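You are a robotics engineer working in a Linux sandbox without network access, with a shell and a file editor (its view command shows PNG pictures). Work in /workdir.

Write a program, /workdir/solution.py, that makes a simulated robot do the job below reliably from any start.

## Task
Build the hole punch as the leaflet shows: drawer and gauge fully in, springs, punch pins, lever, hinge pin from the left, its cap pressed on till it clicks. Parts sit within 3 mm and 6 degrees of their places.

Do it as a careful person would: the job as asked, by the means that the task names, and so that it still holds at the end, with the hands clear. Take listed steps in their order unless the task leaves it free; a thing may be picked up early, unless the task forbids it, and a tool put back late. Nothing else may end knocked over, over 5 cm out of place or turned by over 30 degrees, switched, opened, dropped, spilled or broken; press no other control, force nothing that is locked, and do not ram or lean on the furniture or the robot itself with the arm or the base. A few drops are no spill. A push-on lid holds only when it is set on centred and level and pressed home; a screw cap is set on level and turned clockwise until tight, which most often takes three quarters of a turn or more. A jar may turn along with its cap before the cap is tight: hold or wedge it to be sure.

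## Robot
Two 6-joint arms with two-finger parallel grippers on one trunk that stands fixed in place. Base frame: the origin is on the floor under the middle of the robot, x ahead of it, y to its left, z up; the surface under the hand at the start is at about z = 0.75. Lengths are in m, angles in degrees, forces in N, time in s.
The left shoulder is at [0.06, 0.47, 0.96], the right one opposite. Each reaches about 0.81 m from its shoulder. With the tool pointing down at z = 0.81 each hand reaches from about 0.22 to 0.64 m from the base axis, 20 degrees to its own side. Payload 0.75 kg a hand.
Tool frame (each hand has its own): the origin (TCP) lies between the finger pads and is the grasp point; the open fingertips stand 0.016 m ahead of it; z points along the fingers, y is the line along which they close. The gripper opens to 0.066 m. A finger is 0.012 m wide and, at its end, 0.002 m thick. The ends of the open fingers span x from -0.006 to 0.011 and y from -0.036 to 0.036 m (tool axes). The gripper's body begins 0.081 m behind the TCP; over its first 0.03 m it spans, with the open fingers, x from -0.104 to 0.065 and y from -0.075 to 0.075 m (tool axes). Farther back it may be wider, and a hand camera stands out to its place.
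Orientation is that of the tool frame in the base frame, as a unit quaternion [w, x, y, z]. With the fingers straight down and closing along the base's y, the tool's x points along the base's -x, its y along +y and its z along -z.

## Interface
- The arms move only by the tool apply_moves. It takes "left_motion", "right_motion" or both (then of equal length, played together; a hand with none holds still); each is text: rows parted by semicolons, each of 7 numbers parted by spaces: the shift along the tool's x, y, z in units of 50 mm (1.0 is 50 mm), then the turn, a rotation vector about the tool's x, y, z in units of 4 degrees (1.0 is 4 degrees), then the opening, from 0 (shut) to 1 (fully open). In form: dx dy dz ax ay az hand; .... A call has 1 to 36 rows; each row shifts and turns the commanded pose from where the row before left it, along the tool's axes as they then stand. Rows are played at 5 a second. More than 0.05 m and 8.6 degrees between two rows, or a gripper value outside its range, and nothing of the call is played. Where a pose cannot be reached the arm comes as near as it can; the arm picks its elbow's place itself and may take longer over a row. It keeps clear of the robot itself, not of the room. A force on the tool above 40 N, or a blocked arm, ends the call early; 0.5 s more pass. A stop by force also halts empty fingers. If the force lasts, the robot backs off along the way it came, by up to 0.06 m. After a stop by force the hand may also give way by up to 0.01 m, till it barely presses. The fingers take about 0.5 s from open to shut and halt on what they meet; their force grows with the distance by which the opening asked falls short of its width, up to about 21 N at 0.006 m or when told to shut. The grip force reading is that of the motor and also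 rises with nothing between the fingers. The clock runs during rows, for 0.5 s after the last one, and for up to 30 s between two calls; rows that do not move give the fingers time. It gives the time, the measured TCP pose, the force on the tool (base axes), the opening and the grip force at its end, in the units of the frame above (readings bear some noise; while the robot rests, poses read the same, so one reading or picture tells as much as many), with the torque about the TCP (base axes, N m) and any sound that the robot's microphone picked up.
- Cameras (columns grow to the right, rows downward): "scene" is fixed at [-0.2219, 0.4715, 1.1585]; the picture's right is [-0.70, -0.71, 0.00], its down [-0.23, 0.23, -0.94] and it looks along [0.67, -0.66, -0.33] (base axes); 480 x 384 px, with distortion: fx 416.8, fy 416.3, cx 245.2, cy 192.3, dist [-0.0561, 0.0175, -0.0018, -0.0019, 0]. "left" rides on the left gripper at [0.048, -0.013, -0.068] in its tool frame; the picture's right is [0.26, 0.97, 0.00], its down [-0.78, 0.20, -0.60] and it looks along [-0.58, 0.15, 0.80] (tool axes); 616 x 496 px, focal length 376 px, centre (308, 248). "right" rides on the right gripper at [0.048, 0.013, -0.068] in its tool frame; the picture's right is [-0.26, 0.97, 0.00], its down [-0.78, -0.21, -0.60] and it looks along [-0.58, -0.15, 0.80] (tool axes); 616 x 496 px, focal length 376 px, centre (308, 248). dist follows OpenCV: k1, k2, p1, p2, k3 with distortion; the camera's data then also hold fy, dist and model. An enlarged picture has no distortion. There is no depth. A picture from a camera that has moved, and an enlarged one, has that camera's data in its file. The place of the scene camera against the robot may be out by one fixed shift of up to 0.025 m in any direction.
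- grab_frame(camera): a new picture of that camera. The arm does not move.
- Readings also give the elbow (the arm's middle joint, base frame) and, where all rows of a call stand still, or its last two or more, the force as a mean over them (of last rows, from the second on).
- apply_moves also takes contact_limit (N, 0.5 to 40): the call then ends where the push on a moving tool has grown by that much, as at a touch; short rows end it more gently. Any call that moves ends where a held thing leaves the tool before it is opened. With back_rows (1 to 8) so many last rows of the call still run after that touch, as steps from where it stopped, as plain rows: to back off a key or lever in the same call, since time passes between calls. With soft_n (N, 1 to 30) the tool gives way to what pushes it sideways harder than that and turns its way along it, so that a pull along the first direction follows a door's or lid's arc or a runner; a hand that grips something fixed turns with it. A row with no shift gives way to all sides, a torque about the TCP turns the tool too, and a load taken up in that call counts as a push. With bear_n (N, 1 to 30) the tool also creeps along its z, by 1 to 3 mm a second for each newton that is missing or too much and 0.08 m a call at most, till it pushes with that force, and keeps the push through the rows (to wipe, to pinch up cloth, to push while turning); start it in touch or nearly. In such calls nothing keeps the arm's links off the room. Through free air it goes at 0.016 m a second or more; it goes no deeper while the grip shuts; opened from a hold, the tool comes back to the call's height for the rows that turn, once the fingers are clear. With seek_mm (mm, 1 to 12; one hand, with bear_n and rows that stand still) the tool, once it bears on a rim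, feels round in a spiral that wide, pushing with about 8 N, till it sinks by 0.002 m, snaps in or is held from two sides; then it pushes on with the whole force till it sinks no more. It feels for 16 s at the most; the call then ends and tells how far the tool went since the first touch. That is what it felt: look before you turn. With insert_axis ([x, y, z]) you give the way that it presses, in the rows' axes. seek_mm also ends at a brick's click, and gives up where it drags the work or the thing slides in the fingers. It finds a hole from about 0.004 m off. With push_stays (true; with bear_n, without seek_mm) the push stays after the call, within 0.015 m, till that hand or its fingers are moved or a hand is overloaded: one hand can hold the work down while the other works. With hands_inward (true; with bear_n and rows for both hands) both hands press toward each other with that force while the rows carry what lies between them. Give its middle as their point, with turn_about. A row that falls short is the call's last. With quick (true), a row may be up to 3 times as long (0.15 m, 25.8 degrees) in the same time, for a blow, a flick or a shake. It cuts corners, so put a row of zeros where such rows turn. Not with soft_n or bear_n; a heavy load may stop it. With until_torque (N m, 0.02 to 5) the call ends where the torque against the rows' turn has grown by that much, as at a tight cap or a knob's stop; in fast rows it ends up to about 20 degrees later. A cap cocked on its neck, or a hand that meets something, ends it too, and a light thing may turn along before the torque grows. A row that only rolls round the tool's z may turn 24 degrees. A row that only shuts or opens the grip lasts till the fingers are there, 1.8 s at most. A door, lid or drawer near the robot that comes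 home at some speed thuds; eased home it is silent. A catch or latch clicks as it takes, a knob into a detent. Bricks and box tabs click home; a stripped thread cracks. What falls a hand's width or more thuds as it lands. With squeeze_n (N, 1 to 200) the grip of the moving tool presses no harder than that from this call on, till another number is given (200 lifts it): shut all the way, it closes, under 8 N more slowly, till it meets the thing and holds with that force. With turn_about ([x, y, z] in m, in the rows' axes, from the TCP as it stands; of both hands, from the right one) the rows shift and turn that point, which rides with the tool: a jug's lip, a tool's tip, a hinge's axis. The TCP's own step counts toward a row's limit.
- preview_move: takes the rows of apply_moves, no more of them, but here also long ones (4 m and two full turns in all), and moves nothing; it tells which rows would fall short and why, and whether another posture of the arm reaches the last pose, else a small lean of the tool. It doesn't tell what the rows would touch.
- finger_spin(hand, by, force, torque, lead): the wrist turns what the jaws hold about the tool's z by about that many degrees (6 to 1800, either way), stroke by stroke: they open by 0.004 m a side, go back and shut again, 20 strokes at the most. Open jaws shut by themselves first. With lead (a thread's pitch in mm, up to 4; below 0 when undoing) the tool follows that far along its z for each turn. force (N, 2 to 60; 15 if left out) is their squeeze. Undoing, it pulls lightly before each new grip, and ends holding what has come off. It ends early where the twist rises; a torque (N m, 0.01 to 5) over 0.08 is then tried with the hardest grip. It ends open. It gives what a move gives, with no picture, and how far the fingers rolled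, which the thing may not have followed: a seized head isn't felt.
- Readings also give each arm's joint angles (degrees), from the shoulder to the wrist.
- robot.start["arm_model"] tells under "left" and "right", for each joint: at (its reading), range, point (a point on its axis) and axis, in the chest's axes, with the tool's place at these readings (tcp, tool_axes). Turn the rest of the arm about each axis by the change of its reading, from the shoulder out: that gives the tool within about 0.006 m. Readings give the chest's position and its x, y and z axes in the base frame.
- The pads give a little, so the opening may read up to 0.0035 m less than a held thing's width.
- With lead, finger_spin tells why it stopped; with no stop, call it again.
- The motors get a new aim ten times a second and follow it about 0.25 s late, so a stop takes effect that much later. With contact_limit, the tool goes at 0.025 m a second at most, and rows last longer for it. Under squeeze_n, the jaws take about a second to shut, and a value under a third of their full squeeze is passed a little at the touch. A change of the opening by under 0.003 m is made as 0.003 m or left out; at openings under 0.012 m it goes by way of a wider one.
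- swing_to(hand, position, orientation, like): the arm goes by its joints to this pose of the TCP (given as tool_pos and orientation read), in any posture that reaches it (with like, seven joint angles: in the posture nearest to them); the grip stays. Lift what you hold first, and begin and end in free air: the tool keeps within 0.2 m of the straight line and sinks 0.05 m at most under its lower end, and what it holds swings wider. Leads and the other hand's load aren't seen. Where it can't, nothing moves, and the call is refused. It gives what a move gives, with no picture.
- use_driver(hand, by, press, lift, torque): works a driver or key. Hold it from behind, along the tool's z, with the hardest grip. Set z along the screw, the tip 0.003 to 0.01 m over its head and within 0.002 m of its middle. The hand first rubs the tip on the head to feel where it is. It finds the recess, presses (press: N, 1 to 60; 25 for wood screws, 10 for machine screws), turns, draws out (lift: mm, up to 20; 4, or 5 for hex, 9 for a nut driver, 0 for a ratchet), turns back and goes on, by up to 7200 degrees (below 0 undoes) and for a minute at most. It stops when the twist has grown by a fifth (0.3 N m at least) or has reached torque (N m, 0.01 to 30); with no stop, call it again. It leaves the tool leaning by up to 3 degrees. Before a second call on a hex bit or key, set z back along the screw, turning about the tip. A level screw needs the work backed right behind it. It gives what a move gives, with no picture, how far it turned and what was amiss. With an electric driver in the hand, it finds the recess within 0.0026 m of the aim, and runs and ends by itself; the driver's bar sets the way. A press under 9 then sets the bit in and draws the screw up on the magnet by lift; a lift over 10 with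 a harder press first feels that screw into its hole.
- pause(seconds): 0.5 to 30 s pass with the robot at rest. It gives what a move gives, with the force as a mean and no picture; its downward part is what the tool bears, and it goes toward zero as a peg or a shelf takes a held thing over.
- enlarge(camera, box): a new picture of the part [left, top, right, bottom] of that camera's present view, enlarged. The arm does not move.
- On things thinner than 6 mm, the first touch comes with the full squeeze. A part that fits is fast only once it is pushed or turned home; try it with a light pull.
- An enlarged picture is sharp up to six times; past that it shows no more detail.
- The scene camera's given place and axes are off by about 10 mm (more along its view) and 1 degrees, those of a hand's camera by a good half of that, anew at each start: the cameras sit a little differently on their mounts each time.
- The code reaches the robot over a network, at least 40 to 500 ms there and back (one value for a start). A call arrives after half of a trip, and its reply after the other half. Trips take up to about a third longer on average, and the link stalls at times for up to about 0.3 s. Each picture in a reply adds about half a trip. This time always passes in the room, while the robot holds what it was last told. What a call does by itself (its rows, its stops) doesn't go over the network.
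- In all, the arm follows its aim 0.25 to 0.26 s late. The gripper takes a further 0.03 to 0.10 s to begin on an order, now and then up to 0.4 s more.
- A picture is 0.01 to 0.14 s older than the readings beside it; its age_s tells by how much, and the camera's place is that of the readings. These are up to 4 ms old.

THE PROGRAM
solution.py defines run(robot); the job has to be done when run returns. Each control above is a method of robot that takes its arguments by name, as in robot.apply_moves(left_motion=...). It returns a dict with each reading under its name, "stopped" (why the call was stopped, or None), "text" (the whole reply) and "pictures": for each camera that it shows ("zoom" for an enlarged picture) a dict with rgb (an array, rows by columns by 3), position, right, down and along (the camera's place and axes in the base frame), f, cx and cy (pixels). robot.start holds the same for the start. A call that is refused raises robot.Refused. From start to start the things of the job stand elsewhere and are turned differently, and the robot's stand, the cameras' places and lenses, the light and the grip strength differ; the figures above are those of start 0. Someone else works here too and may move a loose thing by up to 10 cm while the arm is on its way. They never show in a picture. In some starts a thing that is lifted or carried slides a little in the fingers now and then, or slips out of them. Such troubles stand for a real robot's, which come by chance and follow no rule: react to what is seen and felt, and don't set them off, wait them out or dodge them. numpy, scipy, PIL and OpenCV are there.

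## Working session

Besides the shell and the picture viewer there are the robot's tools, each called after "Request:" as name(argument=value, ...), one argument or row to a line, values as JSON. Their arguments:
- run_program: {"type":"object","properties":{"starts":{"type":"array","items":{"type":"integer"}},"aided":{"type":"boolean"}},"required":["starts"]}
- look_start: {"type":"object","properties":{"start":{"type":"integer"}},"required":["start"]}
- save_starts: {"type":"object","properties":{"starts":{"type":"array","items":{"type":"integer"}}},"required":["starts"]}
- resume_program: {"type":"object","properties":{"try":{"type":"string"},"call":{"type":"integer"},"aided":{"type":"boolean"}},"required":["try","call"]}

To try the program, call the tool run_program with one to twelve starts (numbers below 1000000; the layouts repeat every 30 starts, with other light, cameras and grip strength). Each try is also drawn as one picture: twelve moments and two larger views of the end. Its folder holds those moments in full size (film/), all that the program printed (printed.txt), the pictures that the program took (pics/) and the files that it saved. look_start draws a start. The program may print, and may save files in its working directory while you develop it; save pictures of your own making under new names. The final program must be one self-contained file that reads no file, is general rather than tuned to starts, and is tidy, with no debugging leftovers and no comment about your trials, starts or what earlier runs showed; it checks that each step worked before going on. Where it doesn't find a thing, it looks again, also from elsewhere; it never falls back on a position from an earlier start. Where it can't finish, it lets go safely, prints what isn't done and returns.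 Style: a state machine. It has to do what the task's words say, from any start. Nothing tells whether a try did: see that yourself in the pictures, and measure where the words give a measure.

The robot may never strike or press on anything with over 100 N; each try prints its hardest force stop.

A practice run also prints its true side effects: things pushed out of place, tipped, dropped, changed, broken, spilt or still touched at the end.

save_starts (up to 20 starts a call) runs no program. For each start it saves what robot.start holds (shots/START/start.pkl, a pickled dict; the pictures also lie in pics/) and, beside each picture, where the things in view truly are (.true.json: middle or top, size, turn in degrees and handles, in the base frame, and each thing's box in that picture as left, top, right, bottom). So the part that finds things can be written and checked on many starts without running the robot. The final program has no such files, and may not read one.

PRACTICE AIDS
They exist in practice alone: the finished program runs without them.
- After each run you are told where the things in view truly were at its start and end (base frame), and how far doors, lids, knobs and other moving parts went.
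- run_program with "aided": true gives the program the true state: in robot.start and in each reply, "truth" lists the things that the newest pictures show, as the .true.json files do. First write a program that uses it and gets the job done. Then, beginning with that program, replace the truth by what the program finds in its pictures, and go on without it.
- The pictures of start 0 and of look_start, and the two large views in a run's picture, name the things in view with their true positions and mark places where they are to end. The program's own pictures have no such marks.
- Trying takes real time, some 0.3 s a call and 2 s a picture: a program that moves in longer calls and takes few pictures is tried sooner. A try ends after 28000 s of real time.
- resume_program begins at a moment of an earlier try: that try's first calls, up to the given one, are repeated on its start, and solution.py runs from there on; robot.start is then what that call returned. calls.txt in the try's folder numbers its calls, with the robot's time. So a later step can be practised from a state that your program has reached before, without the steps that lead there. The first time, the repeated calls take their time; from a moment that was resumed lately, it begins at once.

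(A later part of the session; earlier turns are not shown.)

```bash
cd /workdir; wc -l src/*.py z_debug.py; cat mk.sh; cat src/a_geometry.py src/b_shape.py src/c_models.py
```

```text
   125 src/a_geometry.py
   156 src/b_shape.py
   223 src/c_models.py
   259 src/d_vision.py
    68 src/e_kinematics.py
    99 src/f_belief.py
   165 src/g_arm.py
   225 src/h_scene.py
   155 src/i_routes.py
   146 src/j_finder.py
   119 src/k_plans.py
   319 src/l_handling.py
   219 src/m_job.py
   108 z_debug.py
  2386 total
#!/bin/bash
cd /workdir; cat src/[a-y]_*.py "$@" > solution.py; python3 -c "exec(open('/workdir/solution.py').read())"
"""Builds the hole punch with two arms, guided by the hand cameras.

Every thing is described by a small solid model. Its edges are fitted to the pictures, which gives
the pose of the cameras over the parts board and the pose of each part, lying or held.
Poses are 4 x 4 matrices in metres; the models are written in millimetres.
"""
import collections
import functools
import heapq
import itertools

import cv2
import numpy as np
from scipy.spatial import ConvexHull
from scipy.spatial.transform import Rotation

MM = 0.001
DEG = np.pi / 180
X, Y, Z = np.eye(3)
HANDS = ("left", "right")


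# ---------------------------------------------------------------- geometry

def unit(v):
    v = np.asarray(v, float)
    return v / (np.linalg.norm(v, axis=-1, keepdims=True) + 1e-12)


def skew(v):
    return np.array([[0, -v[2], v[1]], [v[2], 0, -v[0]], [-v[1], v[0], 0]])


def turn(vector):
    """Rotation matrix of a rotation vector."""
    angle = np.sqrt(np.dot(vector, vector))
    k = skew(vector)
    if angle < 1e-9:
        return np.eye(3) + k
    return np.eye(3) + np.sin(angle) / angle * k + (1 - np.cos(angle)) / angle ** 2 * k @ k


def turn_vector(rotation):
    return cv2.Rodrigues(np.ascontiguousarray(rotation))[0].ravel() if np.trace(rotation) < 2.99 else 0.5 * np.array(
        [rotation[2, 1] - rotation[1, 2], rotation[0, 2] - rotation[2, 0], rotation[1, 0] - rotation[0, 1]])


def turn_onto(a, b):
    """The shortest rotation that takes direction a to direction b."""
    axis = np.cross(a, b)
    return turn(unit(axis) * np.arctan2(np.linalg.norm(axis), np.dot(a, b)))


def pose(position=(0, 0, 0), rotation=None):
    m = np.eye(4)
    m[:3, 3] = position
    if rotation is not None:
        m[:3, :3] = rotation
    return m


def at(x=0.0, y=0.0, z=0.0, yaw=0.0):
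    """A pose from millimetres and a turn about z in degrees."""
    return pose(np.array([x, y, z]) * MM, turn(Z * yaw * DEG))


def inverse(m):
    return pose(-m[:3, :3].T @ m[:3, 3], m[:3, :3].T)


def moved(m, shift):
    return pose(m[:3, 3] + shift, m[:3, :3])


def apply(m, points):
    return np.asarray(points) @ m[:3, :3].T + m[:3, 3]


def stepped(m, step):
    """The pose after a shift and a turn along its own axes."""
    return m @ pose(step[:3], turn(step[3:]))


def turned_about(m, point, rotation):
    return pose(point + rotation @ (m[:3, 3] - point), rotation @ m[:3, :3])


def difference(a, b):
    """The step, along the axes of a, that leads from a to b."""
    d = inverse(a) @ b
    return np.r_[d[:3, 3], turn_vector(d[:3, :3])]


def between(a, b, share):
    return stepped(a, difference(a, b) * share)


def spread(shift_mm, turn_deg, frame=None):
    """Covariance of a pose's step, from errors along the axes of a frame given relative to that pose."""
    sigma = np.r_[np.ones(3) * shift_mm * MM, np.ones(3) * turn_deg * DEG]
    lever = np.eye(6) if frame is None else lever_of(frame)
    return lever @ np.diag(sigma ** 2) @ lever.T


def lever_of(frame):
    """Turns a small step along a frame's own axes into the same motion along the outer axes."""
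    lever = np.zeros((6, 6))
    lever[:3, :3] = lever[3:, 3:] = frame[:3, :3]
    lever[:3, 3:] = skew(frame[:3, 3]) @ frame[:3, :3]
    return lever


def size_of(step):
    """Millimetres and degrees of a step."""
    return np.linalg.norm(step[:3]) / MM, np.linalg.norm(step[3:]) / DEG


def yaw_of(direction):
    return np.arctan2(direction[1], direction[0]) / DEG


def angle_between(a, b):
    return np.arccos(np.clip(unit(a) @ unit(b), -1, 1)) / DEG


# ---------------------------------------------------------------- solid models

def circle(radius, centre=(0, 0), sides=24, phase=0.5):
    angles = (np.arange(sides) + phase) * 2 * np.pi / sides
    return np.c_[np.cos(angles), np.sin(angles)] * radius + centre


def octagon(across_flats):
    return circle(across_flats / 2 / np.cos(np.pi / 8), sides=8)


def rectangle(a, b):
    return np.array([[a[0], b[0]], [a[1], b[0]], [a[1], b[1]], [a[0], b[1]]], float)


def layer(outline, level, axis=2):
    """A flat outline placed at a level along an axis."""
    return np.insert(np.asarray(outline, float), axis, level, axis=1)


class Shape:
    """A union of convex solids with lines drawn on them; knows which of its edges a camera sees."""

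    def __init__(self):
        self.corners = np.zeros((0, 3))
        self.solids, self.pieces, self.lines = [], [], []
        self.sketches = {}

    def _add_corners(self, points):
        first = len(self.corners)
        self.corners = np.vstack([self.corners, np.asarray(points, float) * MM])
        return first

    def solid(self, points, bevel=0.0, edges=True, creases=True):
        first = self._add_corners(points)
        hull = ConvexHull(self.corners[first:])
        planes = hull.equations
        self.pieces.append(hull.points)
        self.solids.append(planes[np.unique(planes.round(5), axis=0, return_index=True)[1]])
        for face, others in enumerate(hull.neighbors if edges else []):
            for k, other in enumerate(others):
                bend = planes[face, :3] @ planes[other, :3]
                if other > face and bend < 0.9999:
                    i, j = np.delete(hull.simplices[face], k) + first
                    crease = creases and bend < 0.9
                    self.lines.append((i, j, planes[face, :3], planes[other, :3], bevel * MM * (bend < 0.9), crease, False))
        return self

    def prism(self, outline, span, axis=2, **options):
        return self.solid(np.vstack([layer(outline, level, axis) for level in span]), **options)

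    def box(self, x, y, z, **options):
        return self.prism(rectangle(sorted(x), sorted(y)), z, **options)

    def lathe(self, profile, centre=(0, 0), axis=2, sides=24, **options):
        """A convex round solid from pairs of level and radius."""
        return self.solid(np.vstack([layer(circle(r, centre, sides), level, axis) for level, r in profile]), **options)

    def draw(self, outline, level, axis=2, facing=1):
        """A closed line on a face, such as the mouth of a hole."""
        first, count = self._add_corners(layer(outline, level, axis)), len(outline)
        normal = np.eye(3)[axis] * facing
        self.lines += [(first + k, first + (k + 1) % count, normal, normal, 0.0, True, True) for k in range(count)]
        return self

    def add(self, other):
        first = self._add_corners(other.corners / MM)
        self.solids += other.solids
        self.pieces += other.pieces
        self.lines += [(line[0] + first, line[1] + first) + line[2:] for line in other.lines]
        return self

    def finish(self, spacing=0.5):
        """Samples the edges and drops those that lie within the body or on a flat seam."""
        self.planes = np.vstack(self.solids)
        self.first_plane = np.cumsum([0] + [len(s) for s in self.solids[:-1]])
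        self.spacing = spacing * MM
        self.middle = (self.corners.min(0) + self.corners.max(0)) / 2
        self.radius = np.linalg.norm(self.corners - self.middle, axis=1).max()
        i, j, n1, n2, bevel, crease, drawn = (np.array(column) for column in zip(*self.lines))
        run = self.corners[j] - self.corners[i]
        counts = np.maximum(1, np.round(np.linalg.norm(run, axis=1) / self.spacing)).astype(int)
        line = np.repeat(np.arange(len(i)), counts)
        share = np.concatenate([(np.arange(n) + 0.5) / n for n in counts])
        point = self.corners[i][line] + run[line] * share[:, None]
        n1, n2, bevel, crease, drawn = n1[line], n2[line], bevel[line], crease[line], drawn[line]
        cosine = (n1 * n2).sum(1, keepdims=True)
        along1, along2 = unit(n1 * cosine - n2), unit(n2 * cosine - n1)
        open1 = self.distance(point + (n1 * 0.05 + along1 * 0.1) * MM) > 0
        open2 = self.distance(point + (n2 * 0.05 + along2 * 0.1) * MM) > 0
        free = self.distance(point + unit(n1 + n2) * 0.1 * MM) > 0
        convex = open1 & open2 & free
        hollow = (open1 ^ open2) & ~free & crease & ~drawn
        n1, n2 = (np.where((hollow & open2)[:, None], -n1, n1), np.where((hollow & open1)[:, None], -n2, n2))
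        keep = convex | hollow | (drawn & free)
        self.line, self.share, self.ends = line[keep], share[keep], np.c_[i, j]
        self.point, self.tangent, self.n1, self.n2 = point[keep], unit(run)[line][keep], n1[keep], n2[keep]
        self.bevel, self.crease, self.flat = (bevel * convex)[keep], crease[keep], (hollow | drawn)[keep]
        self.rank = (np.arange(len(self.point)) * 0.6180339887) % 1
        self.feelers = point[np.unique(np.round(point / (4 * MM)), axis=0, return_index=True)[1]]
        return self

    def distance(self, points):
        """About how far the points are from the body; below zero inside it."""
        heights = points @ self.planes[:, :3].T + self.planes[:, 3]
        return np.maximum.reduceat(heights, self.first_plane, axis=1).min(1)

    def hides(self, eye, points, swell=0.0):
        """Tells for each point whether the body lies between it and the eye."""
        start = (self.planes[:, :3] @ eye + self.planes[:, 3] - swell).astype(np.float32)
        rate = ((points - eye) @ self.planes[:, :3].T).astype(np.float32)
        rate[np.abs(rate) < 1e-9] = 1e-9
        crossing = -start / rate
        enter = np.maximum.reduceat(np.where(rate < 0, crossing, 0), self.first_plane, axis=1)
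        leave = np.minimum.reduceat(np.where(rate > 0, crossing, 1), self.first_plane, axis=1)
        return (enter < leave).any(1)

    def edges_facing(self, eye):
        """Indices and places of the edge samples that face the eye, and which of them are outlines."""
        sight = unit(eye - self.point)
        front1, front2 = (self.n1 * sight).sum(1), (self.n2 * sight).sum(1)
        outline = (front1 * front2 < 0) & ~self.flat
        index = np.flatnonzero(outline | (self.crease & (front1 > 0.08) & (front2 > 0.08)))
        middle = unit(self.n1[index] + self.n2[index])
        side = unit(np.cross(self.tangent[index], sight[index]))
        side *= np.sign((side * middle).sum(1))[:, None]
        outward = np.where(outline[index, None], side, middle)
        inset = middle / (middle * self.n1[index]).sum(1, keepdims=True)
        place = self.point[index] + self.bevel[index, None] * (outward - inset)
        return index, place, self.point[index] + middle * 0.15 * MM, outline[index]



    def sketch(self, eye):
        """A few edge points, with their directions, as they show from about that side."""
        key = tuple(np.round(unit(eye - self.middle) * 5).astype(int))
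        if key not in self.sketches:
            index, points, probes, outline = self.edges_facing(eye)
            length = np.linalg.norm(np.cross(self.tangent[index], unit(eye - points)), axis=1) * (0.3 + 0.7 * outline)
            order = np.argsort(self.rank[index] / (length + 1e-6))[:600]
            order = order[~self.hides(eye, probes[order])][:int(np.clip(self.radius / MM, 40, 150))]
            self.sketches[key] = points[order], self.tangent[index[order]]
        return self.sketches[key]

    def gap_to(self, other, relative, within=0.03):
        """The least distance to another shape, whose pose is given in this one's frame."""
        gap = within
        for a, b, m in ((self, other, relative), (other, self, inverse(relative))):
            if np.linalg.norm(apply(m, b.middle) - a.middle) < a.radius + b.radius + within:
                points = apply(m, b.feelers)
                points = points[((points > a.corners.min(0) - within) & (points < a.corners.max(0) + within)).all(1)]
                if len(points):
                    gap = min(gap, a.distance(points).min())
        return gap


# ---------------------------------------------------------------- the things of the job

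def make_board():
    s = Shape().box((-120, 160), (-345, 345), (-12, 0), bevel=0.6)
    s.box((152, 160), (-345, 345), (0, 15.4), bevel=0.6)
    s.box((-75, 75), (-85, 85), (0, 1))
    s.box((101, 123), (-195, -105), (0, 17.7), bevel=0.6)
    s.box((108, 122), (-290, -266), (0, 6), bevel=0.6)
    s.box((9, 105.5), (253, 261), (0, 8), bevel=0.6).box((9, 105.5), (289, 297), (0, 8), bevel=0.6)
    for y in (125, 175):
        s.draw(circle(3.6, (112, -y), 12), 17.7)
        s.lathe([(0, 3.5), (6, 3.5)], (105, y), sides=16)
    for y in (-303, -223):
        s.box((50, 70), (y - 4, y + 4), (0, 9.8), bevel=0.5)
        for x in (54, 63.3):
            s.box((x, x + 2.7), (y - 4, y + 4), (9.8, 12.8), bevel=0.5)
    return s.finish(1.0)


def make_base():
    s = Shape().box((-57.7, 57.7), (-61.6, 61.6), (1, 3.5), bevel=0.3).box((-58, 58), (-62, 62), (3.5, 20), bevel=1.5)
    for k in (-1, 1):
        s.box((3, 36), (k * 24, k * 46), (24, 41), bevel=0.8).box((25, 36), (k * 24, k * 46), (20, 25), bevel=0.8)
        s.lathe([(41, 9), (44.9, 9)], (14, k * 35)).draw(circle(7.5, (14, k * 35)), 44.91)
        s.box((29, 58), (k * 52, k * 56), (20, 87), bevel=0.8).box((29, 58), (k * 45, k * 52), (61, 67), bevel=0.8)
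        for x in ((29, 33.5), (54.5, 58)):
            s.box(x, (k * 45, k * 52), (67, 72.7), bevel=0.8)
        s.draw(circle(3.05, (44, 78.1), 16), k * 56, 1, k).draw(circle(3.05, (44, 78.1), 16), k * 52, 1, -k)
    s.draw(rectangle((-1.9, 29.9), (3.6, 16)), -62, 1, -1).draw(rectangle((-40, -28), (8.4, 16.2)), 62, 1, 1)
    return s.finish()


def make_drawer():
    s = Shape().box((0, 119), (-15.3, 15.3), (0, 10.6), bevel=0.8).draw(rectangle((2.1, 116.4), (-13.4, 13.4)), 10.6)
    return s.box((-2.65, 0), (-17.95, 17.95), (-1, 14), bevel=0.8).box((-18, -2.65), (-6.9, 6.9), (-1.4, 16.6), bevel=1.5).finish()


def make_gauge():
    return Shape().box((0, 100), (-5.65, 5.65), (0, 7.3), bevel=0.6).box((-12, 0), (-9.2, 9.2), (0, 22.7), bevel=1.5).finish()


def make_spring():
    return Shape().lathe([(0, 6.35), (17.4, 6.35)], bevel=0.7).draw(circle(4.7), 17.4).finish()


def make_pin():
    return Shape().lathe([(0, 7), (7, 7)]).lathe([(-34.5, 3), (0, 3)]).finish()


def make_lever():
    s = Shape().lathe([(-51.5, 6.95), (51.5, 6.95)], axis=1, bevel=0.5).box((-10, 9.7), (-51.5, 51.5), (-10.85, -6.85), bevel=0.8)
    wing = np.vstack([[(-9, 44.2)], circle(5.45, (-40.5, 38.75), 16, 0)[4:8], [(-53.8, 25.4)]])
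    handle = np.vstack([[(-50, 25.1)], circle(8.1, (-91.9, 17), 16, 0)[4:9]])
    for outline in (wing, handle):
        s.prism(np.vstack([outline, outline * [1, -1]]), (-10.85, -6.85), bevel=0.8)
    for k in (-1, 1):
        s.box((-91.9, -5.5), (k * 22.2, k * 25.1), (-6.85, 0.7), bevel=0.8).draw(circle(2.9, sides=16), k * 51.5, 1, k)
    return s.finish()


def octagonal(profile):
    """An eight-sided solid along x from pairs of level and width across the flats."""
    return Shape().solid(np.vstack([layer(octagon(width), level, 0) for level, width in profile]))


def make_hinge_pin():
    s = octagonal([(-11.7, 10.8), (-10.9, 12.05), (0, 12.05)])
    return s.lathe([(0, 2.47), (121.5, 2.47), (124.5, 1.1)], axis=0, creases=False).draw(circle(1.1, sides=8), 124.5, 0).finish()


def make_cap():
    return octagonal([(-15.9, 10.2), (-14.3, 12.05), (0, 12.05)]).draw(octagon(6), 0, 0).finish()


def make_leaflet():
    return Shape().prism([(172, -12), (385, 255), (400, 255), (400, -12)], (-260, 260), axis=1).finish(8)


@functools.lru_cache(maxsize=200)
def make_fingers(gap_mm, whole_hand=False):
    """The fingers in the tool's frame; the whole hand has the gripper's body and the camera as well."""
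    s = Shape()
    for k in (-1, 1):
        def sides(z):
            return k * (gap_mm / 2 + 0.08 + 0.0974 * (16 - z)), k * (gap_mm / 2 + 1.8 + 0.4365 * (16 - z))

        s.solid([(x, y, z) for z in (16, -38) for x in (-0.9 - 0.357 * (16 - z), 9.1 + 0.193 * (16 - z)) for y in sides(z)])
        s.lines = [line for line in s.lines if s.corners[list(line[:2]), 2].max() > 0 or whole_hand]
        knee = [(19.5, -38), (12.5, -39)] + list(circle(8.5, (18, -48.84), 16)[[2, 1, 0, 15, 14, 13, 12]])
        s.solid([(x, y, z) for x, z in knee for y in (sides(z)[0], sides(-38)[1])], edges=whole_hand)
        s.box((-20, 20), (k * (gap_mm / 2 + 7), sides(-38)[1]), (-81, -38 if whole_hand else -57), edges=whole_hand)
    if whole_hand:
        s.box((-30, 45), (-75, 75), (-190, -81)).box((-104, 65), (-45, 45), (-150, -81)).box((32, 64), (-30, 30), (-81, -60))
    return s.finish(3 if whole_hand else 0.5)


BOARD, BASE, LEAFLET = make_board(), make_base(), make_leaflet()
TABLE = Shape().box((-400, 600), (-800, 800), (-40, -12)).finish(100)


class Grip:
    """A way to hold a part: the point between the fingertips, the closing line and the way of the fingers.

    With no width it is a way to push the part with the edge of the shut fingertips.
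    """
    PINCH, NAIL = np.array([4, 0, 12]) * MM, np.array([-0.9, 0, 16]) * MM

    def __init__(self, point, closing, approach, width, leans, cost=0.0, for_fitting=True):
        self.point, self.closing, self.approach = np.array(point) * MM, unit(closing), unit(approach)
        self.width, self.leans, self.cost, self.for_fitting = width * MM, leans, cost, for_fitting
        self.touch = self.PINCH if width else self.NAIL

    def tool(self, lean):
        """The tool's pose in the part's frame, leaning toward its camera by so many degrees."""
        axes = np.c_[np.cross(self.closing, self.approach), self.closing, self.approach] @ turn(Y * -lean * DEG)
        return pose(self.point - axes @ self.touch, axes)


class Kind:
    """A sort of part: its shape, the ways it can lie and the ways it can be held. 

    Round ones have an axis; reversed turns one end for end that looks much the same then.
    """

    def __init__(self, shape, weight_centre, undersides, grips, axis=None, reversed=None):
        self.shape, self.grips, self.axis, self.reversed = shape, grips, axis, reversed
        self.centre = np.array(weight_centre) * MM
        self.rests = [self._resting(unit(down)) for down in undersides]
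        self.long = shape.radius > 0.04

    def _resting(self, down):
        """The pose in which the part lies on that side, its weight's centre over the origin."""
        planes = ConvexHull(self.shape.corners).equations
        depth = -(planes[:, :3] @ self.centre + planes[:, 3])
        face = np.argmax(planes[:, :3] @ down / depth)
        normal = planes[face, :3]
        rotation = turn(X * np.pi) @ turn_onto(normal, Z) if normal[2] > 0.5 else turn_onto(normal, -Z)
        return pose(Z * depth[face] - rotation @ self.centre, rotation)

    def spins(self):
        """The turns about its axis that leave a part looking the same."""
        return [np.eye(4)] if self.axis is None else [pose(rotation=turn(self.axis * a * DEG)) for a in range(0, 360, 15)]

    def levelled(self, place):
        """The same pose of a round part, spun so that its y lies level."""
        side = np.cross(Z, place[:3, :3] @ (Z if self.axis is None else self.axis))
        if self.axis is not Z or np.linalg.norm(side) < 0.2:
            return place
        local = place[:3, :3].T @ unit(side)
        return place @ pose(rotation=turn(self.axis * np.arctan2(np.cross(Y, local) @ self.axis, local @ Y)))


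def both_ways(point, closing, approach, width, leans, **options):
    return [Grip(point, closing * k, approach, width, leans, **options) for k in (1, -1)]


USUAL_LEANS, ANY_LEAN = (20, 28, 12, 36), (0, 15, -15, 30)
DRAWER = Kind(make_drawer(), (48, 0, 4), [-Z, Z, Y, -Y],
              [Grip((72, 0, 7.5), Y, -Z, 30.7, USUAL_LEANS)] + both_ways((50, 0, 7.5), Y, -Z, 30.7, ANY_LEAN, for_fitting=False))
GAUGE = Kind(make_gauge(), (25, 0, 7), [-Z, Y, -Y],
             [Grip((64, 0, 6.8), Y, -Z, 11.3, USUAL_LEANS)] + both_ways((28, 0, 6.8), Y, -Z, 11.3, ANY_LEAN, for_fitting=False)
             + both_ways((-6, 0, 17), X, -Z, 12, (-40, 50), for_fitting=False, cost=20))
SPRING = Kind(make_spring(), (0, 0, 9), [-Z, X],
              [Grip((0, 0, 11.5), Y, -Z, 13, USUAL_LEANS + (5, -45, -52)), Grip((-2.5, 0, 12.5), Y, -Z, 13, USUAL_LEANS, cost=8)], axis=Z)
PIN = Kind(make_pin(), (0, 0, -7), [-Z, X, Z], [Grip((0, 0, 3), Y, -Z, 14, USUAL_LEANS + (5, -15, -30, -45, -52))], axis=Z)
LEVER = Kind(make_lever(), (-25, 0, -6), [-Z], both_ways((-24, 0, -0.5), Y, -Z, 50.2, (12, 20, 4, 28, -10, -20)))
HINGE_PIN = Kind(make_hinge_pin(), (30, 0, 0), [-Z],
                 [Grip((-7, 0, -1), Y, -Z, 12, USUAL_LEANS)] + both_ways((30, 0, 0), Y, -Z, 5, ANY_LEAN, for_fitting=False), axis=X)
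CAP = Kind(make_cap(), (-8.5, 0, 0), [-Z, X, -X],
           [Grip((-10, 0, 0.5), Y, -Z, 12, USUAL_LEANS + (50, 60)), Grip((-5, 0, 0.5), -Y, -Z, 12, (50,), for_fitting=False)],
           axis=X, reversed=at(-15.9, 0, 0, 180))
PUNCH = Kind(BASE, (0, 0, 15), [-Z], [])


class Seat:
    """A part's place on the base and its way in. Distances are millimetres short of the place.

    The tip leads, and meets an opening at each of the mouths. Within the slack the part counts as home;
    that is measured at its mark, which stays in sight.
    """

    def __init__(self, kind, place, way, tip, mouths, let_go, slack, push=None, rests_on=()):
        self.kind, self.pose, self.way, self.tip = kind, place, way, np.array(tip) * MM
        self.mouths, self.let_go, self.slack = np.array(mouths) * MM, let_go * MM, slack * MM
        self.push, self.rests_on = push, rests_on
        self.mark = push.point if push else kind.shape.middle

    def short(self, distance):
        return moved(self.pose, -self.way * distance)

    def spin_of(self, place):
        """How a round part at that place is spun about its axis, against the seat."""
        if self.kind.axis is None:
            return np.eye(3)
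        rotation = self.pose[:3, :3].T @ place[:3, :3]
        return turn_onto(rotation @ self.kind.axis, self.kind.axis) @ rotation

    def misfit(self, place, point):
        """How far a point of the part is short of its place and off its way, and the part's tilt in degrees."""
        away = apply(place, point) - apply(self.pose, point)
        tilt = turn_vector((self.pose[:3, :3] @ self.spin_of(place)).T @ place[:3, :3])
        return -away @ self.way, np.linalg.norm(np.cross(away, self.way)), np.linalg.norm(tilt) / DEG


def push_at(x, z, leans):
    return Grip((x, 0, z), Y, -Z, 0, leans)


LOW_PUSH, FLAT_PUSH = (32, 27, 38, 23), (80, 72, 60, 45, 30)
SEATS = {
    "drawer": Seat(DRAWER, at(14, -62, 4.8, 90), Y, (119, 0, 5), [119], 87, 1.5, push_at(-18, 8, LOW_PUSH)),
    "gauge": Seat(GAUGE, at(-34, 62, 8.6, -90), -Y, (100, 0, 3.6), [100], 77, 1.5, push_at(-12, 7, LOW_PUSH)),
    "left spring": Seat(SPRING, at(14, 35, 41), -Z, (0, 0, 0), [3.7], 0.3, 2),
    "right spring": Seat(SPRING, at(14, -35, 41), -Z, (0, 0, 0), [3.7], 0.3, 2),
    "left pin": Seat(PIN, at(14, 35, 59), -Z, (0, 0, -34.5), [34.5, 16.5], 2, 2.2, rests_on=["left spring"]),
    "right pin": Seat(PIN, at(14, -35, 59), -Z, (0, 0, -34.5), [34.5, 16.5], 2, 2.2, rests_on=["right spring"]),
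    "lever": Seat(LEVER, at(44, 0, 78), -Z, (0, 0, -10), [19.8, 5.5], 0.3, 1.5),
    "hinge pin": Seat(HINGE_PIN, at(44, 56, 78, -90), -Y, (124.5, 0, 0), [124.5, 120, 16.5], 1, 3,
                      push_at(-11.7, 0, FLAT_PUSH), rests_on=["lever"]),
    "cap": Seat(CAP, at(44, -56.5, 78, 90), Y, (0, 0, 0), [12], 2.2, 1.8, push_at(-15.9, 0, FLAT_PUSH), rests_on=["hinge pin"]),
}
```

```bash
cd /workdir; cat src/d_vision.py src/e_kinematics.py
```

```text
# ---------------------------------------------------------------- pictures and fitting

class View:
    """One picture with the camera's pose and the things that may stand in the way."""

    def __init__(self, picture, camera=None):
        self.rgb = picture["rgb"]
        self.f, self.centre = picture["f"], np.array([picture["cx"], picture["cy"]]) - 0.5
        self.size = np.array(self.rgb.shape[1::-1])
        self.camera = camera
        self.screens, self.hands = [], []
        self.smooth = cv2.GaussianBlur(np.sqrt(self.rgb.astype(np.float32) + 12) * 20, (0, 0), 0.8)
        slope = np.linalg.norm(self.smooth[::4, 2::4] - self.smooth[::4, :-2:4], axis=2) / 2
        self.grain = max(0.7, np.median(slope[slope > 0.05]))

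    def project(self, points):
        """Pixels of points in the camera's frame."""
        return points[..., :2] / np.maximum(points[..., 2:], 1e-3) * self.f + self.centre

    def pixels(self, points):
        return self.project(apply(inverse(self.camera), points))

    def within(self, pixels, margin=3):
        return ((pixels > margin) & (pixels < self.size - 1 - margin)).all(-1)

    def on_plane(self, pixels, height):
        """Where the rays through the pixels meet a level plane."""
        rays = np.insert((np.asarray(pixels, float) - self.centre) / self.f, 2, 1, axis=-1) @ self.camera[:3, :3].T
        return self.camera[:3, 3] + rays * (height - self.camera[2, 3]) / np.minimum(rays[..., 2:], -1e-3)

    def sample(self, pixels):
        flat = pixels.reshape(len(pixels), -1, 2).astype(np.float32)
        values = cv2.remap(self.smooth, flat, None, cv2.INTER_LINEAR, borderMode=cv2.BORDER_REPLICATE)
        return values.reshape(pixels.shape[:-1] + (3,))

    def hidden(self, points):
        hidden = np.zeros(len(points), bool)
        for shape, place, swell in self.screens if len(points) else []:
            back = inverse(place)
            hidden |= shape.hides(apply(back, self.camera[:3, 3]), apply(back, points), swell)
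        return hidden

    def contrast(self, pixels, normals, reach):
        """Edge strength, in units of the grain, along the normals at each pixel from -reach to reach."""
        across = np.arange(-reach - 1, reach + 2)[None, :, None, None] * normals[:, None, None]
        along = np.array([-1.5, 0, 1.5])[None, None, :, None] * (normals[:, ::-1] * [1, -1])[:, None, None]
        profile = self.sample(pixels[:, None, None] + across + along).mean(2)
        return np.linalg.norm(profile[:, 2:] - profile[:, :-2], axis=2) / 2 / self.grain


class Edges:
    """The edge samples of a shape that one view shows, and how they move with the shape's pose."""

    def __init__(self, view, shape, place, step=5.0, most=450):
        relative = inverse(view.camera) @ place
        eye = inverse(relative)[:3, 3]
        index, points, probes, outline = shape.edges_facing(eye)
        local = apply(relative, points)
        pixels = view.project(local)
        run = view.project(local + shape.tangent[index] @ relative[:3, :3].T * shape.spacing) - pixels
        length = np.linalg.norm(run, axis=1) * view.within(pixels) * (local[:, 2] > 0.02)
        step = max(step, length.sum() / (2.5 * most))
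        keep = np.flatnonzero(shape.rank[index] < length / step)
        keep = keep[~shape.hides(eye, probes[keep])]
        keep = keep[~view.hidden(apply(place, probes[keep]))]
        if len(keep) > most:
            keep = keep[np.linspace(0, len(keep) - 1, most).astype(int)]
        self.view, self.count = view, len(keep)
        self.index, self.points, self.pixels, self.outline = index[keep], points[keep], pixels[keep], outline[keep]
        self.normals = unit(run[keep])[:, ::-1] * [1, -1]
        local = local[keep]
        inward = -(self.normals * local[:, :2]).sum(1) / local[:, 2]
        self.gradient = np.c_[self.normals, inward] * view.f / local[:, 2:] @ relative[:3, :3]
        self.jacobian = np.c_[self.gradient, np.cross(self.points, self.gradient)]

    def peaks(self, reach):
        """Offsets and merits of the picture's edges along each sample's normal."""
        strength = self.view.contrast(self.pixels, self.normals, reach + 1)
        before, here, after = strength[:, :-2], strength[:, 1:-1], strength[:, 2:]
        peak = (here >= before) & (here > after) & (here > 1.6)
        rival = cv2.dilate(strength.astype(np.float32), np.ones((1, 7), np.uint8))[:, 1:-1]
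        offsets = np.arange(-reach, reach + 1) + peak * 0.5 * (before - after) / np.minimum(before - 2 * here + after, -1e-6)
        return offsets, peak * (here ** 2 / (here ** 2 + 12)) * (here / (rival + 1e-6))


def nearest_peaks(offsets, merits, expected, width):
    """The best edge near each expected offset, and its merit less the distance."""
    worth = merits * np.exp(-0.5 * ((offsets - expected[:, None]) / width) ** 2)
    best = worth.argmax(1)
    rows = np.arange(len(best))
    return offsets[rows, best], worth[rows, best]


class Fit:
    """A pose found in pictures: how sure it is, and which share of the expected edges was there."""

    def __init__(self, place, covariance, support=0.0, count=0):
        self.pose, self.covariance, self.support, self.count = place, covariance, support, count


def gather_edges(sights, place, reach, most=450):
    groups = [Edges(view, shape, place, most=most // len(sights) + 40) for view, shape in sights]
    groups = [group for group in groups if group.count]
    if sum(group.count for group in groups) < 6:
        return None
    offsets, merits = (np.vstack(part) for part in zip(*(group.peaks(reach) for group in groups)))
    return np.vstack([group.jacobian for group in groups]), offsets, merits


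def best_start(jacobian, offsets, merits, covariance, tries):
    """Lets many poses drawn from the covariance slide onto the edges, and gives the best one's step."""
    reach = offsets.shape[1] // 2
    grid = np.arange(-reach, reach + 1)
    values, vectors = np.linalg.eigh(covariance)
    root = vectors * np.sqrt(np.maximum(values, 1e-18))
    basis = jacobian @ root
    draws = np.random.default_rng(0).normal(size=(tries, 6)) * np.linspace(0, 1.5, tries)[:, None] ** 0.5
    rows = np.arange(len(basis))
    for width in (reach / 4 + 1, reach / 8 + 1, 1.5, 1.0):
        worth = merits[:, None, :] * np.exp(-0.5 * ((offsets[:, None, :] - grid[None, :, None]) / width) ** 2)
        aim, weight = np.take_along_axis(offsets, worth.argmax(2), 1), worth.max(2)
        for _ in range(3):
            shift = draws @ basis.T
            cell = np.clip(np.round(shift).astype(int) + reach, 0, 2 * reach)
            w = weight[rows, cell] * (np.abs(shift) < reach + 1)
            normal = np.einsum("kn,ni,nj->kij", w, basis, basis, optimize=True) / (4 * width ** 2) + np.eye(6)
            draws = np.linalg.solve(normal, ((w * aim[rows, cell]) @ basis / (4 * width ** 2))[..., None])[..., 0]
    shift = draws @ basis.T
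    cell = np.clip(np.round(shift).astype(int) + reach, 0, 2 * reach)
    score = (weight[rows, cell] * (np.abs(shift) < reach + 1)).sum(1) - (draws ** 2).sum(1) * (0.3 + len(rows) / 300)
    return root @ draws[score.argmax()]


def fit_shape(sights, guess, covariance, start=None, scatter=None):
    """Fits a shape's edges to its views, held to the guess by the covariance of its step."""
    place, scatter = guess if start is None else start, covariance if scatter is None else scatter
    stiffness = np.linalg.inv(covariance)
    found = gather_edges(sights, place, 1, 100)
    if found is None:
        return Fit(guess, covariance)
    wander = np.percentile(np.sqrt(np.einsum("ni,ij,nj->n", found[0], scatter, found[0])), 80)
    if wander > 1:
        found = gather_edges(sights, place, int(np.clip(2.5 * wander, 5, 40)), 200) or found
        place = stepped(place, best_start(*found, scatter, int(np.clip(25 * wander, 40, 200))))
    for width in (2.5, 1.5, 1.0):
        found = gather_edges(sights, place, 6)
        if found is None:
            return Fit(guess, covariance)
        jacobian, offsets, merits = found
        step, pull = np.zeros(6), difference(guess, place)
        for _ in range(5):
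            aim, weight = nearest_peaks(offsets, merits, jacobian @ step, width)
            weighted = jacobian * (weight / (3 * width ** 2))[:, None]
            normal = weighted.T @ jacobian + stiffness
            step = np.linalg.solve(normal, weighted.T @ aim - stiffness @ pull)
        place = stepped(place, step)
    support = nearest_peaks(offsets, merits, jacobian @ step, 1.3)[1].mean()
    return Fit(place, np.linalg.inv(normal), support, len(jacobian))


class Evidence:
    """For each pixel and edge direction, how much it speaks for a new thing's edge being there."""
    BINS = 8

    def __init__(self, view, known, slack):
        dx, dy = (cv2.Sobel(view.smooth, cv2.CV_32F, i, 1 - i, scale=1 / 8) for i in (1, 0))
        xx, yy, xy = (dx * dx).sum(2), (dy * dy).sum(2), (dx * dy).sum(2)
        angle = 0.5 * np.arctan2(2 * xy, xx - yy)
        strength = np.sqrt((xx + yy + np.hypot(xx - yy, 2 * xy)) / 2) / np.float32(view.grain)
        grid = np.dstack(np.meshgrid(*(np.arange(n, dtype=np.float32) for n in view.size)))
        across = np.dstack([np.cos(angle), np.sin(angle)])
        for side in (-1, 1):
            strength_beside = cv2.remap(strength, grid + side * across, None, cv2.INTER_LINEAR)
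            angle[strength < strength_beside] = np.nan
        merit = (strength > 1.6) * strength ** 2 / (strength ** 2 + 12)
        blind = np.zeros((self.BINS,) + merit.shape, np.uint8)
        for shape, place in known:
            edges = Edges(view, shape, place, 2.0, 4000)
            column, row = np.round(edges.pixels).astype(int).T
            for shift in (-0.5, 0.5):
                blind[self.bin_of(edges.normals, shift), row, column] = 1
        covered = self.cover(view)
        disc = cv2.getStructuringElement(cv2.MORPH_ELLIPSE, (2 * slack + 1,) * 2)
        self.view, self.maps = view, np.zeros(blind.shape, np.float32)
        for k in range(self.BINS):
            unknown = ~(cv2.dilate(blind[k], np.ones((5, 5), np.uint8)) | covered).astype(bool)
            mine = (merit * unknown * (np.cos(2 * (angle - k * np.pi / self.BINS)) > 0.8)).astype(np.float32)
            near = cv2.GaussianBlur(cv2.dilate(mine, disc), (0, 0), 0.3 + slack / 3)
            self.maps[k] = (near - np.maximum(0.25, cv2.blur(near, (41, 41)))) * unknown
        self.maps[:, [0, -1]] = self.maps[:, :, [0, -1]] = 0
        self.openness = cv2.blur(1 - covered.astype(np.float32), (121, 121), borderType=cv2.BORDER_CONSTANT)

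    def shows(self, point):
        """The share of the surroundings of a point that the picture shows."""
        pixel = self.view.pixels(point)
        return self.openness[int(pixel[1]), int(pixel[0])] if self.view.within(pixel) else 0.0

    @staticmethod
    def cover(view):
        covered = np.zeros(view.size[::-1], np.uint8)
        for shape, place, _ in view.hands:
            for corners in shape.pieces:
                local = apply(inverse(view.camera) @ place, corners)
                if (local[:, 2] > 0.005).sum() > 2:
                    pixels = np.clip(view.project(local[local[:, 2] > 0.005]), -9999, 9999).astype(np.int32)
                    cv2.fillConvexPoly(covered, cv2.convexHull(pixels), 1)
        return cv2.dilate(covered, np.ones((9, 9), np.uint8))

    def bin_of(self, normals, shift=0.0):
        return np.round(np.arctan2(normals[:, 1], normals[:, 0]) / np.pi * self.BINS + shift).astype(int) % self.BINS

    def scores(self, shape, place, shifts):
        """The mean evidence along the shape's edges, for the pose shifted in many ways."""
        view = self.view
        relative = inverse(view.camera) @ place
        if not view.within(view.project(apply(relative, shape.middle)), -60):
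            return np.zeros(len(shifts))
        points, tangents = shape.sketch(inverse(relative)[:3, 3])
        local = apply(relative, points)
        run = view.project(local + tangents @ relative[:3, :3].T * MM) - view.project(local)
        spots = local.astype(np.float32).T[:, None] + (shifts @ view.camera[:3, :3]).astype(np.float32).T[:, :, None]
        scale = np.float32(view.f) / np.maximum(spots[2], 0.01)
        column, row = (np.clip(spots[k] * scale + np.float32(view.centre[k] + 0.5), 0, view.size[k] - 1).astype(np.int32) for k in (0, 1))
        return self.maps.ravel()[(self.bin_of(run[:, ::-1] * [1, -1]) * view.size[1] + row) * view.size[0] + column].mean(1)


def search(evidences, shape, rests, yaws, region, step, count=6):
    """The best poses of a shape that rests within a region of the board, given as spans of x and y."""
    cells = np.arange(-7, 8) * step
    shifts = np.array([(x, y, 0) for x in cells for y in cells])
    tiles = itertools.product(*(np.arange(low + 7 * step, high + 7 * step, 15 * step) for low, high in region))
    found = []
    for tile in tiles:
        showing = heapq.nlargest(3, evidences, key=lambda evidence: evidence.shows(np.r_[tile, 0.015]))
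        for rest, yaw in itertools.product(rests, yaws):
            place = pose([*tile, 0], turn(Z * yaw * DEG)) @ rest
            scores = sum(evidence.scores(shape, place, shifts) for evidence in showing)
            found.append((scores.max(), moved(place, shifts[scores.argmax()])))
    best = []
    for score, place in sorted(found, key=lambda entry: -entry[0])[:400]:
        ends = apply(place, shape.corners)
        if len(best) < count and all(np.abs(ends - apply(other, shape.corners)).max() > 4 * step for _, other in best):
            best.append((score, place))
    return best


def fit_fingers(sights, guess, covariance):
    """Searches for the fingers in views of several openings, all round where they are expected."""
    cells = np.arange(-14, 15) * MM
    shifts = np.array(list(itertools.product(cells, cells, cells * 2))) @ sights[0][0].camera[:3, :3].T
    scores = sum(Evidence(view, [], 3).scores(shape, guess, shifts) for view, shape in sights)
    fits = []
    for _ in range(8):
        shift = shifts[scores.argmax()]
        scores[np.linalg.norm(shifts - shift, axis=1) < 3.5 * MM] = -np.inf
        fits.append(fit_shape(sights, guess, covariance, moved(guess, shift), spread(1.0, 0.7)))
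    return max(fits, key=lambda fit: fit.support)


# ---------------------------------------------------------------- kinematics of one arm

UPPER_ARM, FOREARM, WRIST_TO_TCP = 0.30585, 0.3, 0.1997
ELBOW_KINK = 11.27 * DEG
JOINT_LOW = np.array([-170, -100, 24, -170, 10, -171]) * DEG
JOINT_HIGH = np.array([170, 67, 174, 170, 121, 171]) * DEG


def turns(axis, angles):
    """Rotation matrices about a coordinate axis for an array of angles."""
    k = skew(axis)
    return np.eye(3) + np.sin(angles)[..., None, None] * k + (1 - np.cos(angles))[..., None, None] * (k @ k)


def chain(joints):
    """Elbow, wrist and tool pose, from the shoulder, for any array of joint angles."""
    q = np.moveaxis(np.asarray(joints), -1, 0)
    swivel = turns(Z, q[0])
    elbow = (swivel @ turns(Y, q[1] + ELBOW_KINK))[..., 2] * UPPER_ARM
    forearm = swivel @ turns(Y, q[1] + q[2])
    wrist = elbow + forearm[..., 2] * FOREARM
    tool = np.zeros(q.shape[1:] + (4, 4))
    tool[..., :3, :3] = forearm @ turns(Z, q[3]) @ turns(Y, q[4]) @ turns(Z, q[5])
    tool[..., :3, 3] = wrist + tool[..., :3, 2] * WRIST_TO_TCP
    tool[..., 3, 3] = 1
    return elbow, wrist, tool


def forward(joints):
    return chain(joints)[2]


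def backward(tool):
    """Joint angles, elbow up, for any array of tool poses from the shoulder."""
    wrist = tool[..., :3, 3] - tool[..., :3, 2] * WRIST_TO_TCP
    swivel = np.arctan2(wrist[..., 1], wrist[..., 0])
    span = np.linalg.norm(wrist, axis=-1)
    bend = np.arccos(np.clip((span ** 2 - UPPER_ARM ** 2 - FOREARM ** 2) / (2 * UPPER_ARM * FOREARM), -1, 1))
    upper = np.arccos(wrist[..., 2] / span) - np.arctan2(FOREARM * np.sin(bend), UPPER_ARM + FOREARM * np.cos(bend))
    hand = np.swapaxes(turns(Z, swivel) @ turns(Y, upper + bend), -1, -2) @ tool[..., :3, :3]
    return np.stack([swivel, upper - ELBOW_KINK, bend + ELBOW_KINK, np.arctan2(hand[..., 1, 2], hand[..., 0, 2]),
                     np.arccos(np.clip(hand[..., 2, 2], -1, 1)), np.arctan2(hand[..., 2, 1], -hand[..., 2, 0])], -1)


def joint_twists(joints):
    """How each joint moves the tool, as columns of steps along the tool's axes."""
    nudged = forward(joints + np.vstack([np.zeros(6), np.eye(6) * 1e-6]))
    return np.array([difference(nudged[0], tool) for tool in nudged[1:]]).T / 1e-6


def joint_margin(joints):
    """Degrees left to the nearest joint limit."""
    return np.minimum(joints - JOINT_LOW, JOINT_HIGH - joints).min(-1) / DEG


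def sag_and_friction(joints):
    """How far each joint's aim has to lead to bear the arm's weight, and to overcome its friction."""
    elbow, wrist, tool = chain(joints)
    upper, fore, hand = ((p[..., 0] * np.cos(joints[..., 0]) + p[..., 1] * np.sin(joints[..., 0]))
                         for p in (elbow, wrist, tool[..., :3, 3]))
    on_shoulder = 7.75 * upper + 8.25 * fore + 4.5 * hand
    on_elbow = on_shoulder - 20.5 * upper
    sag, friction = np.zeros(joints.shape), np.zeros(joints.shape) + [0.29, 0.15, 0.38, 0.15, 0.15, 0.27]
    sag[..., 1], sag[..., 2], sag[..., 4] = -0.13 - 0.133 * on_shoulder, -0.146 * on_elbow, -0.06
    friction[..., 1] += 0.079 * on_shoulder
    return sag * DEG, friction * DEG
```

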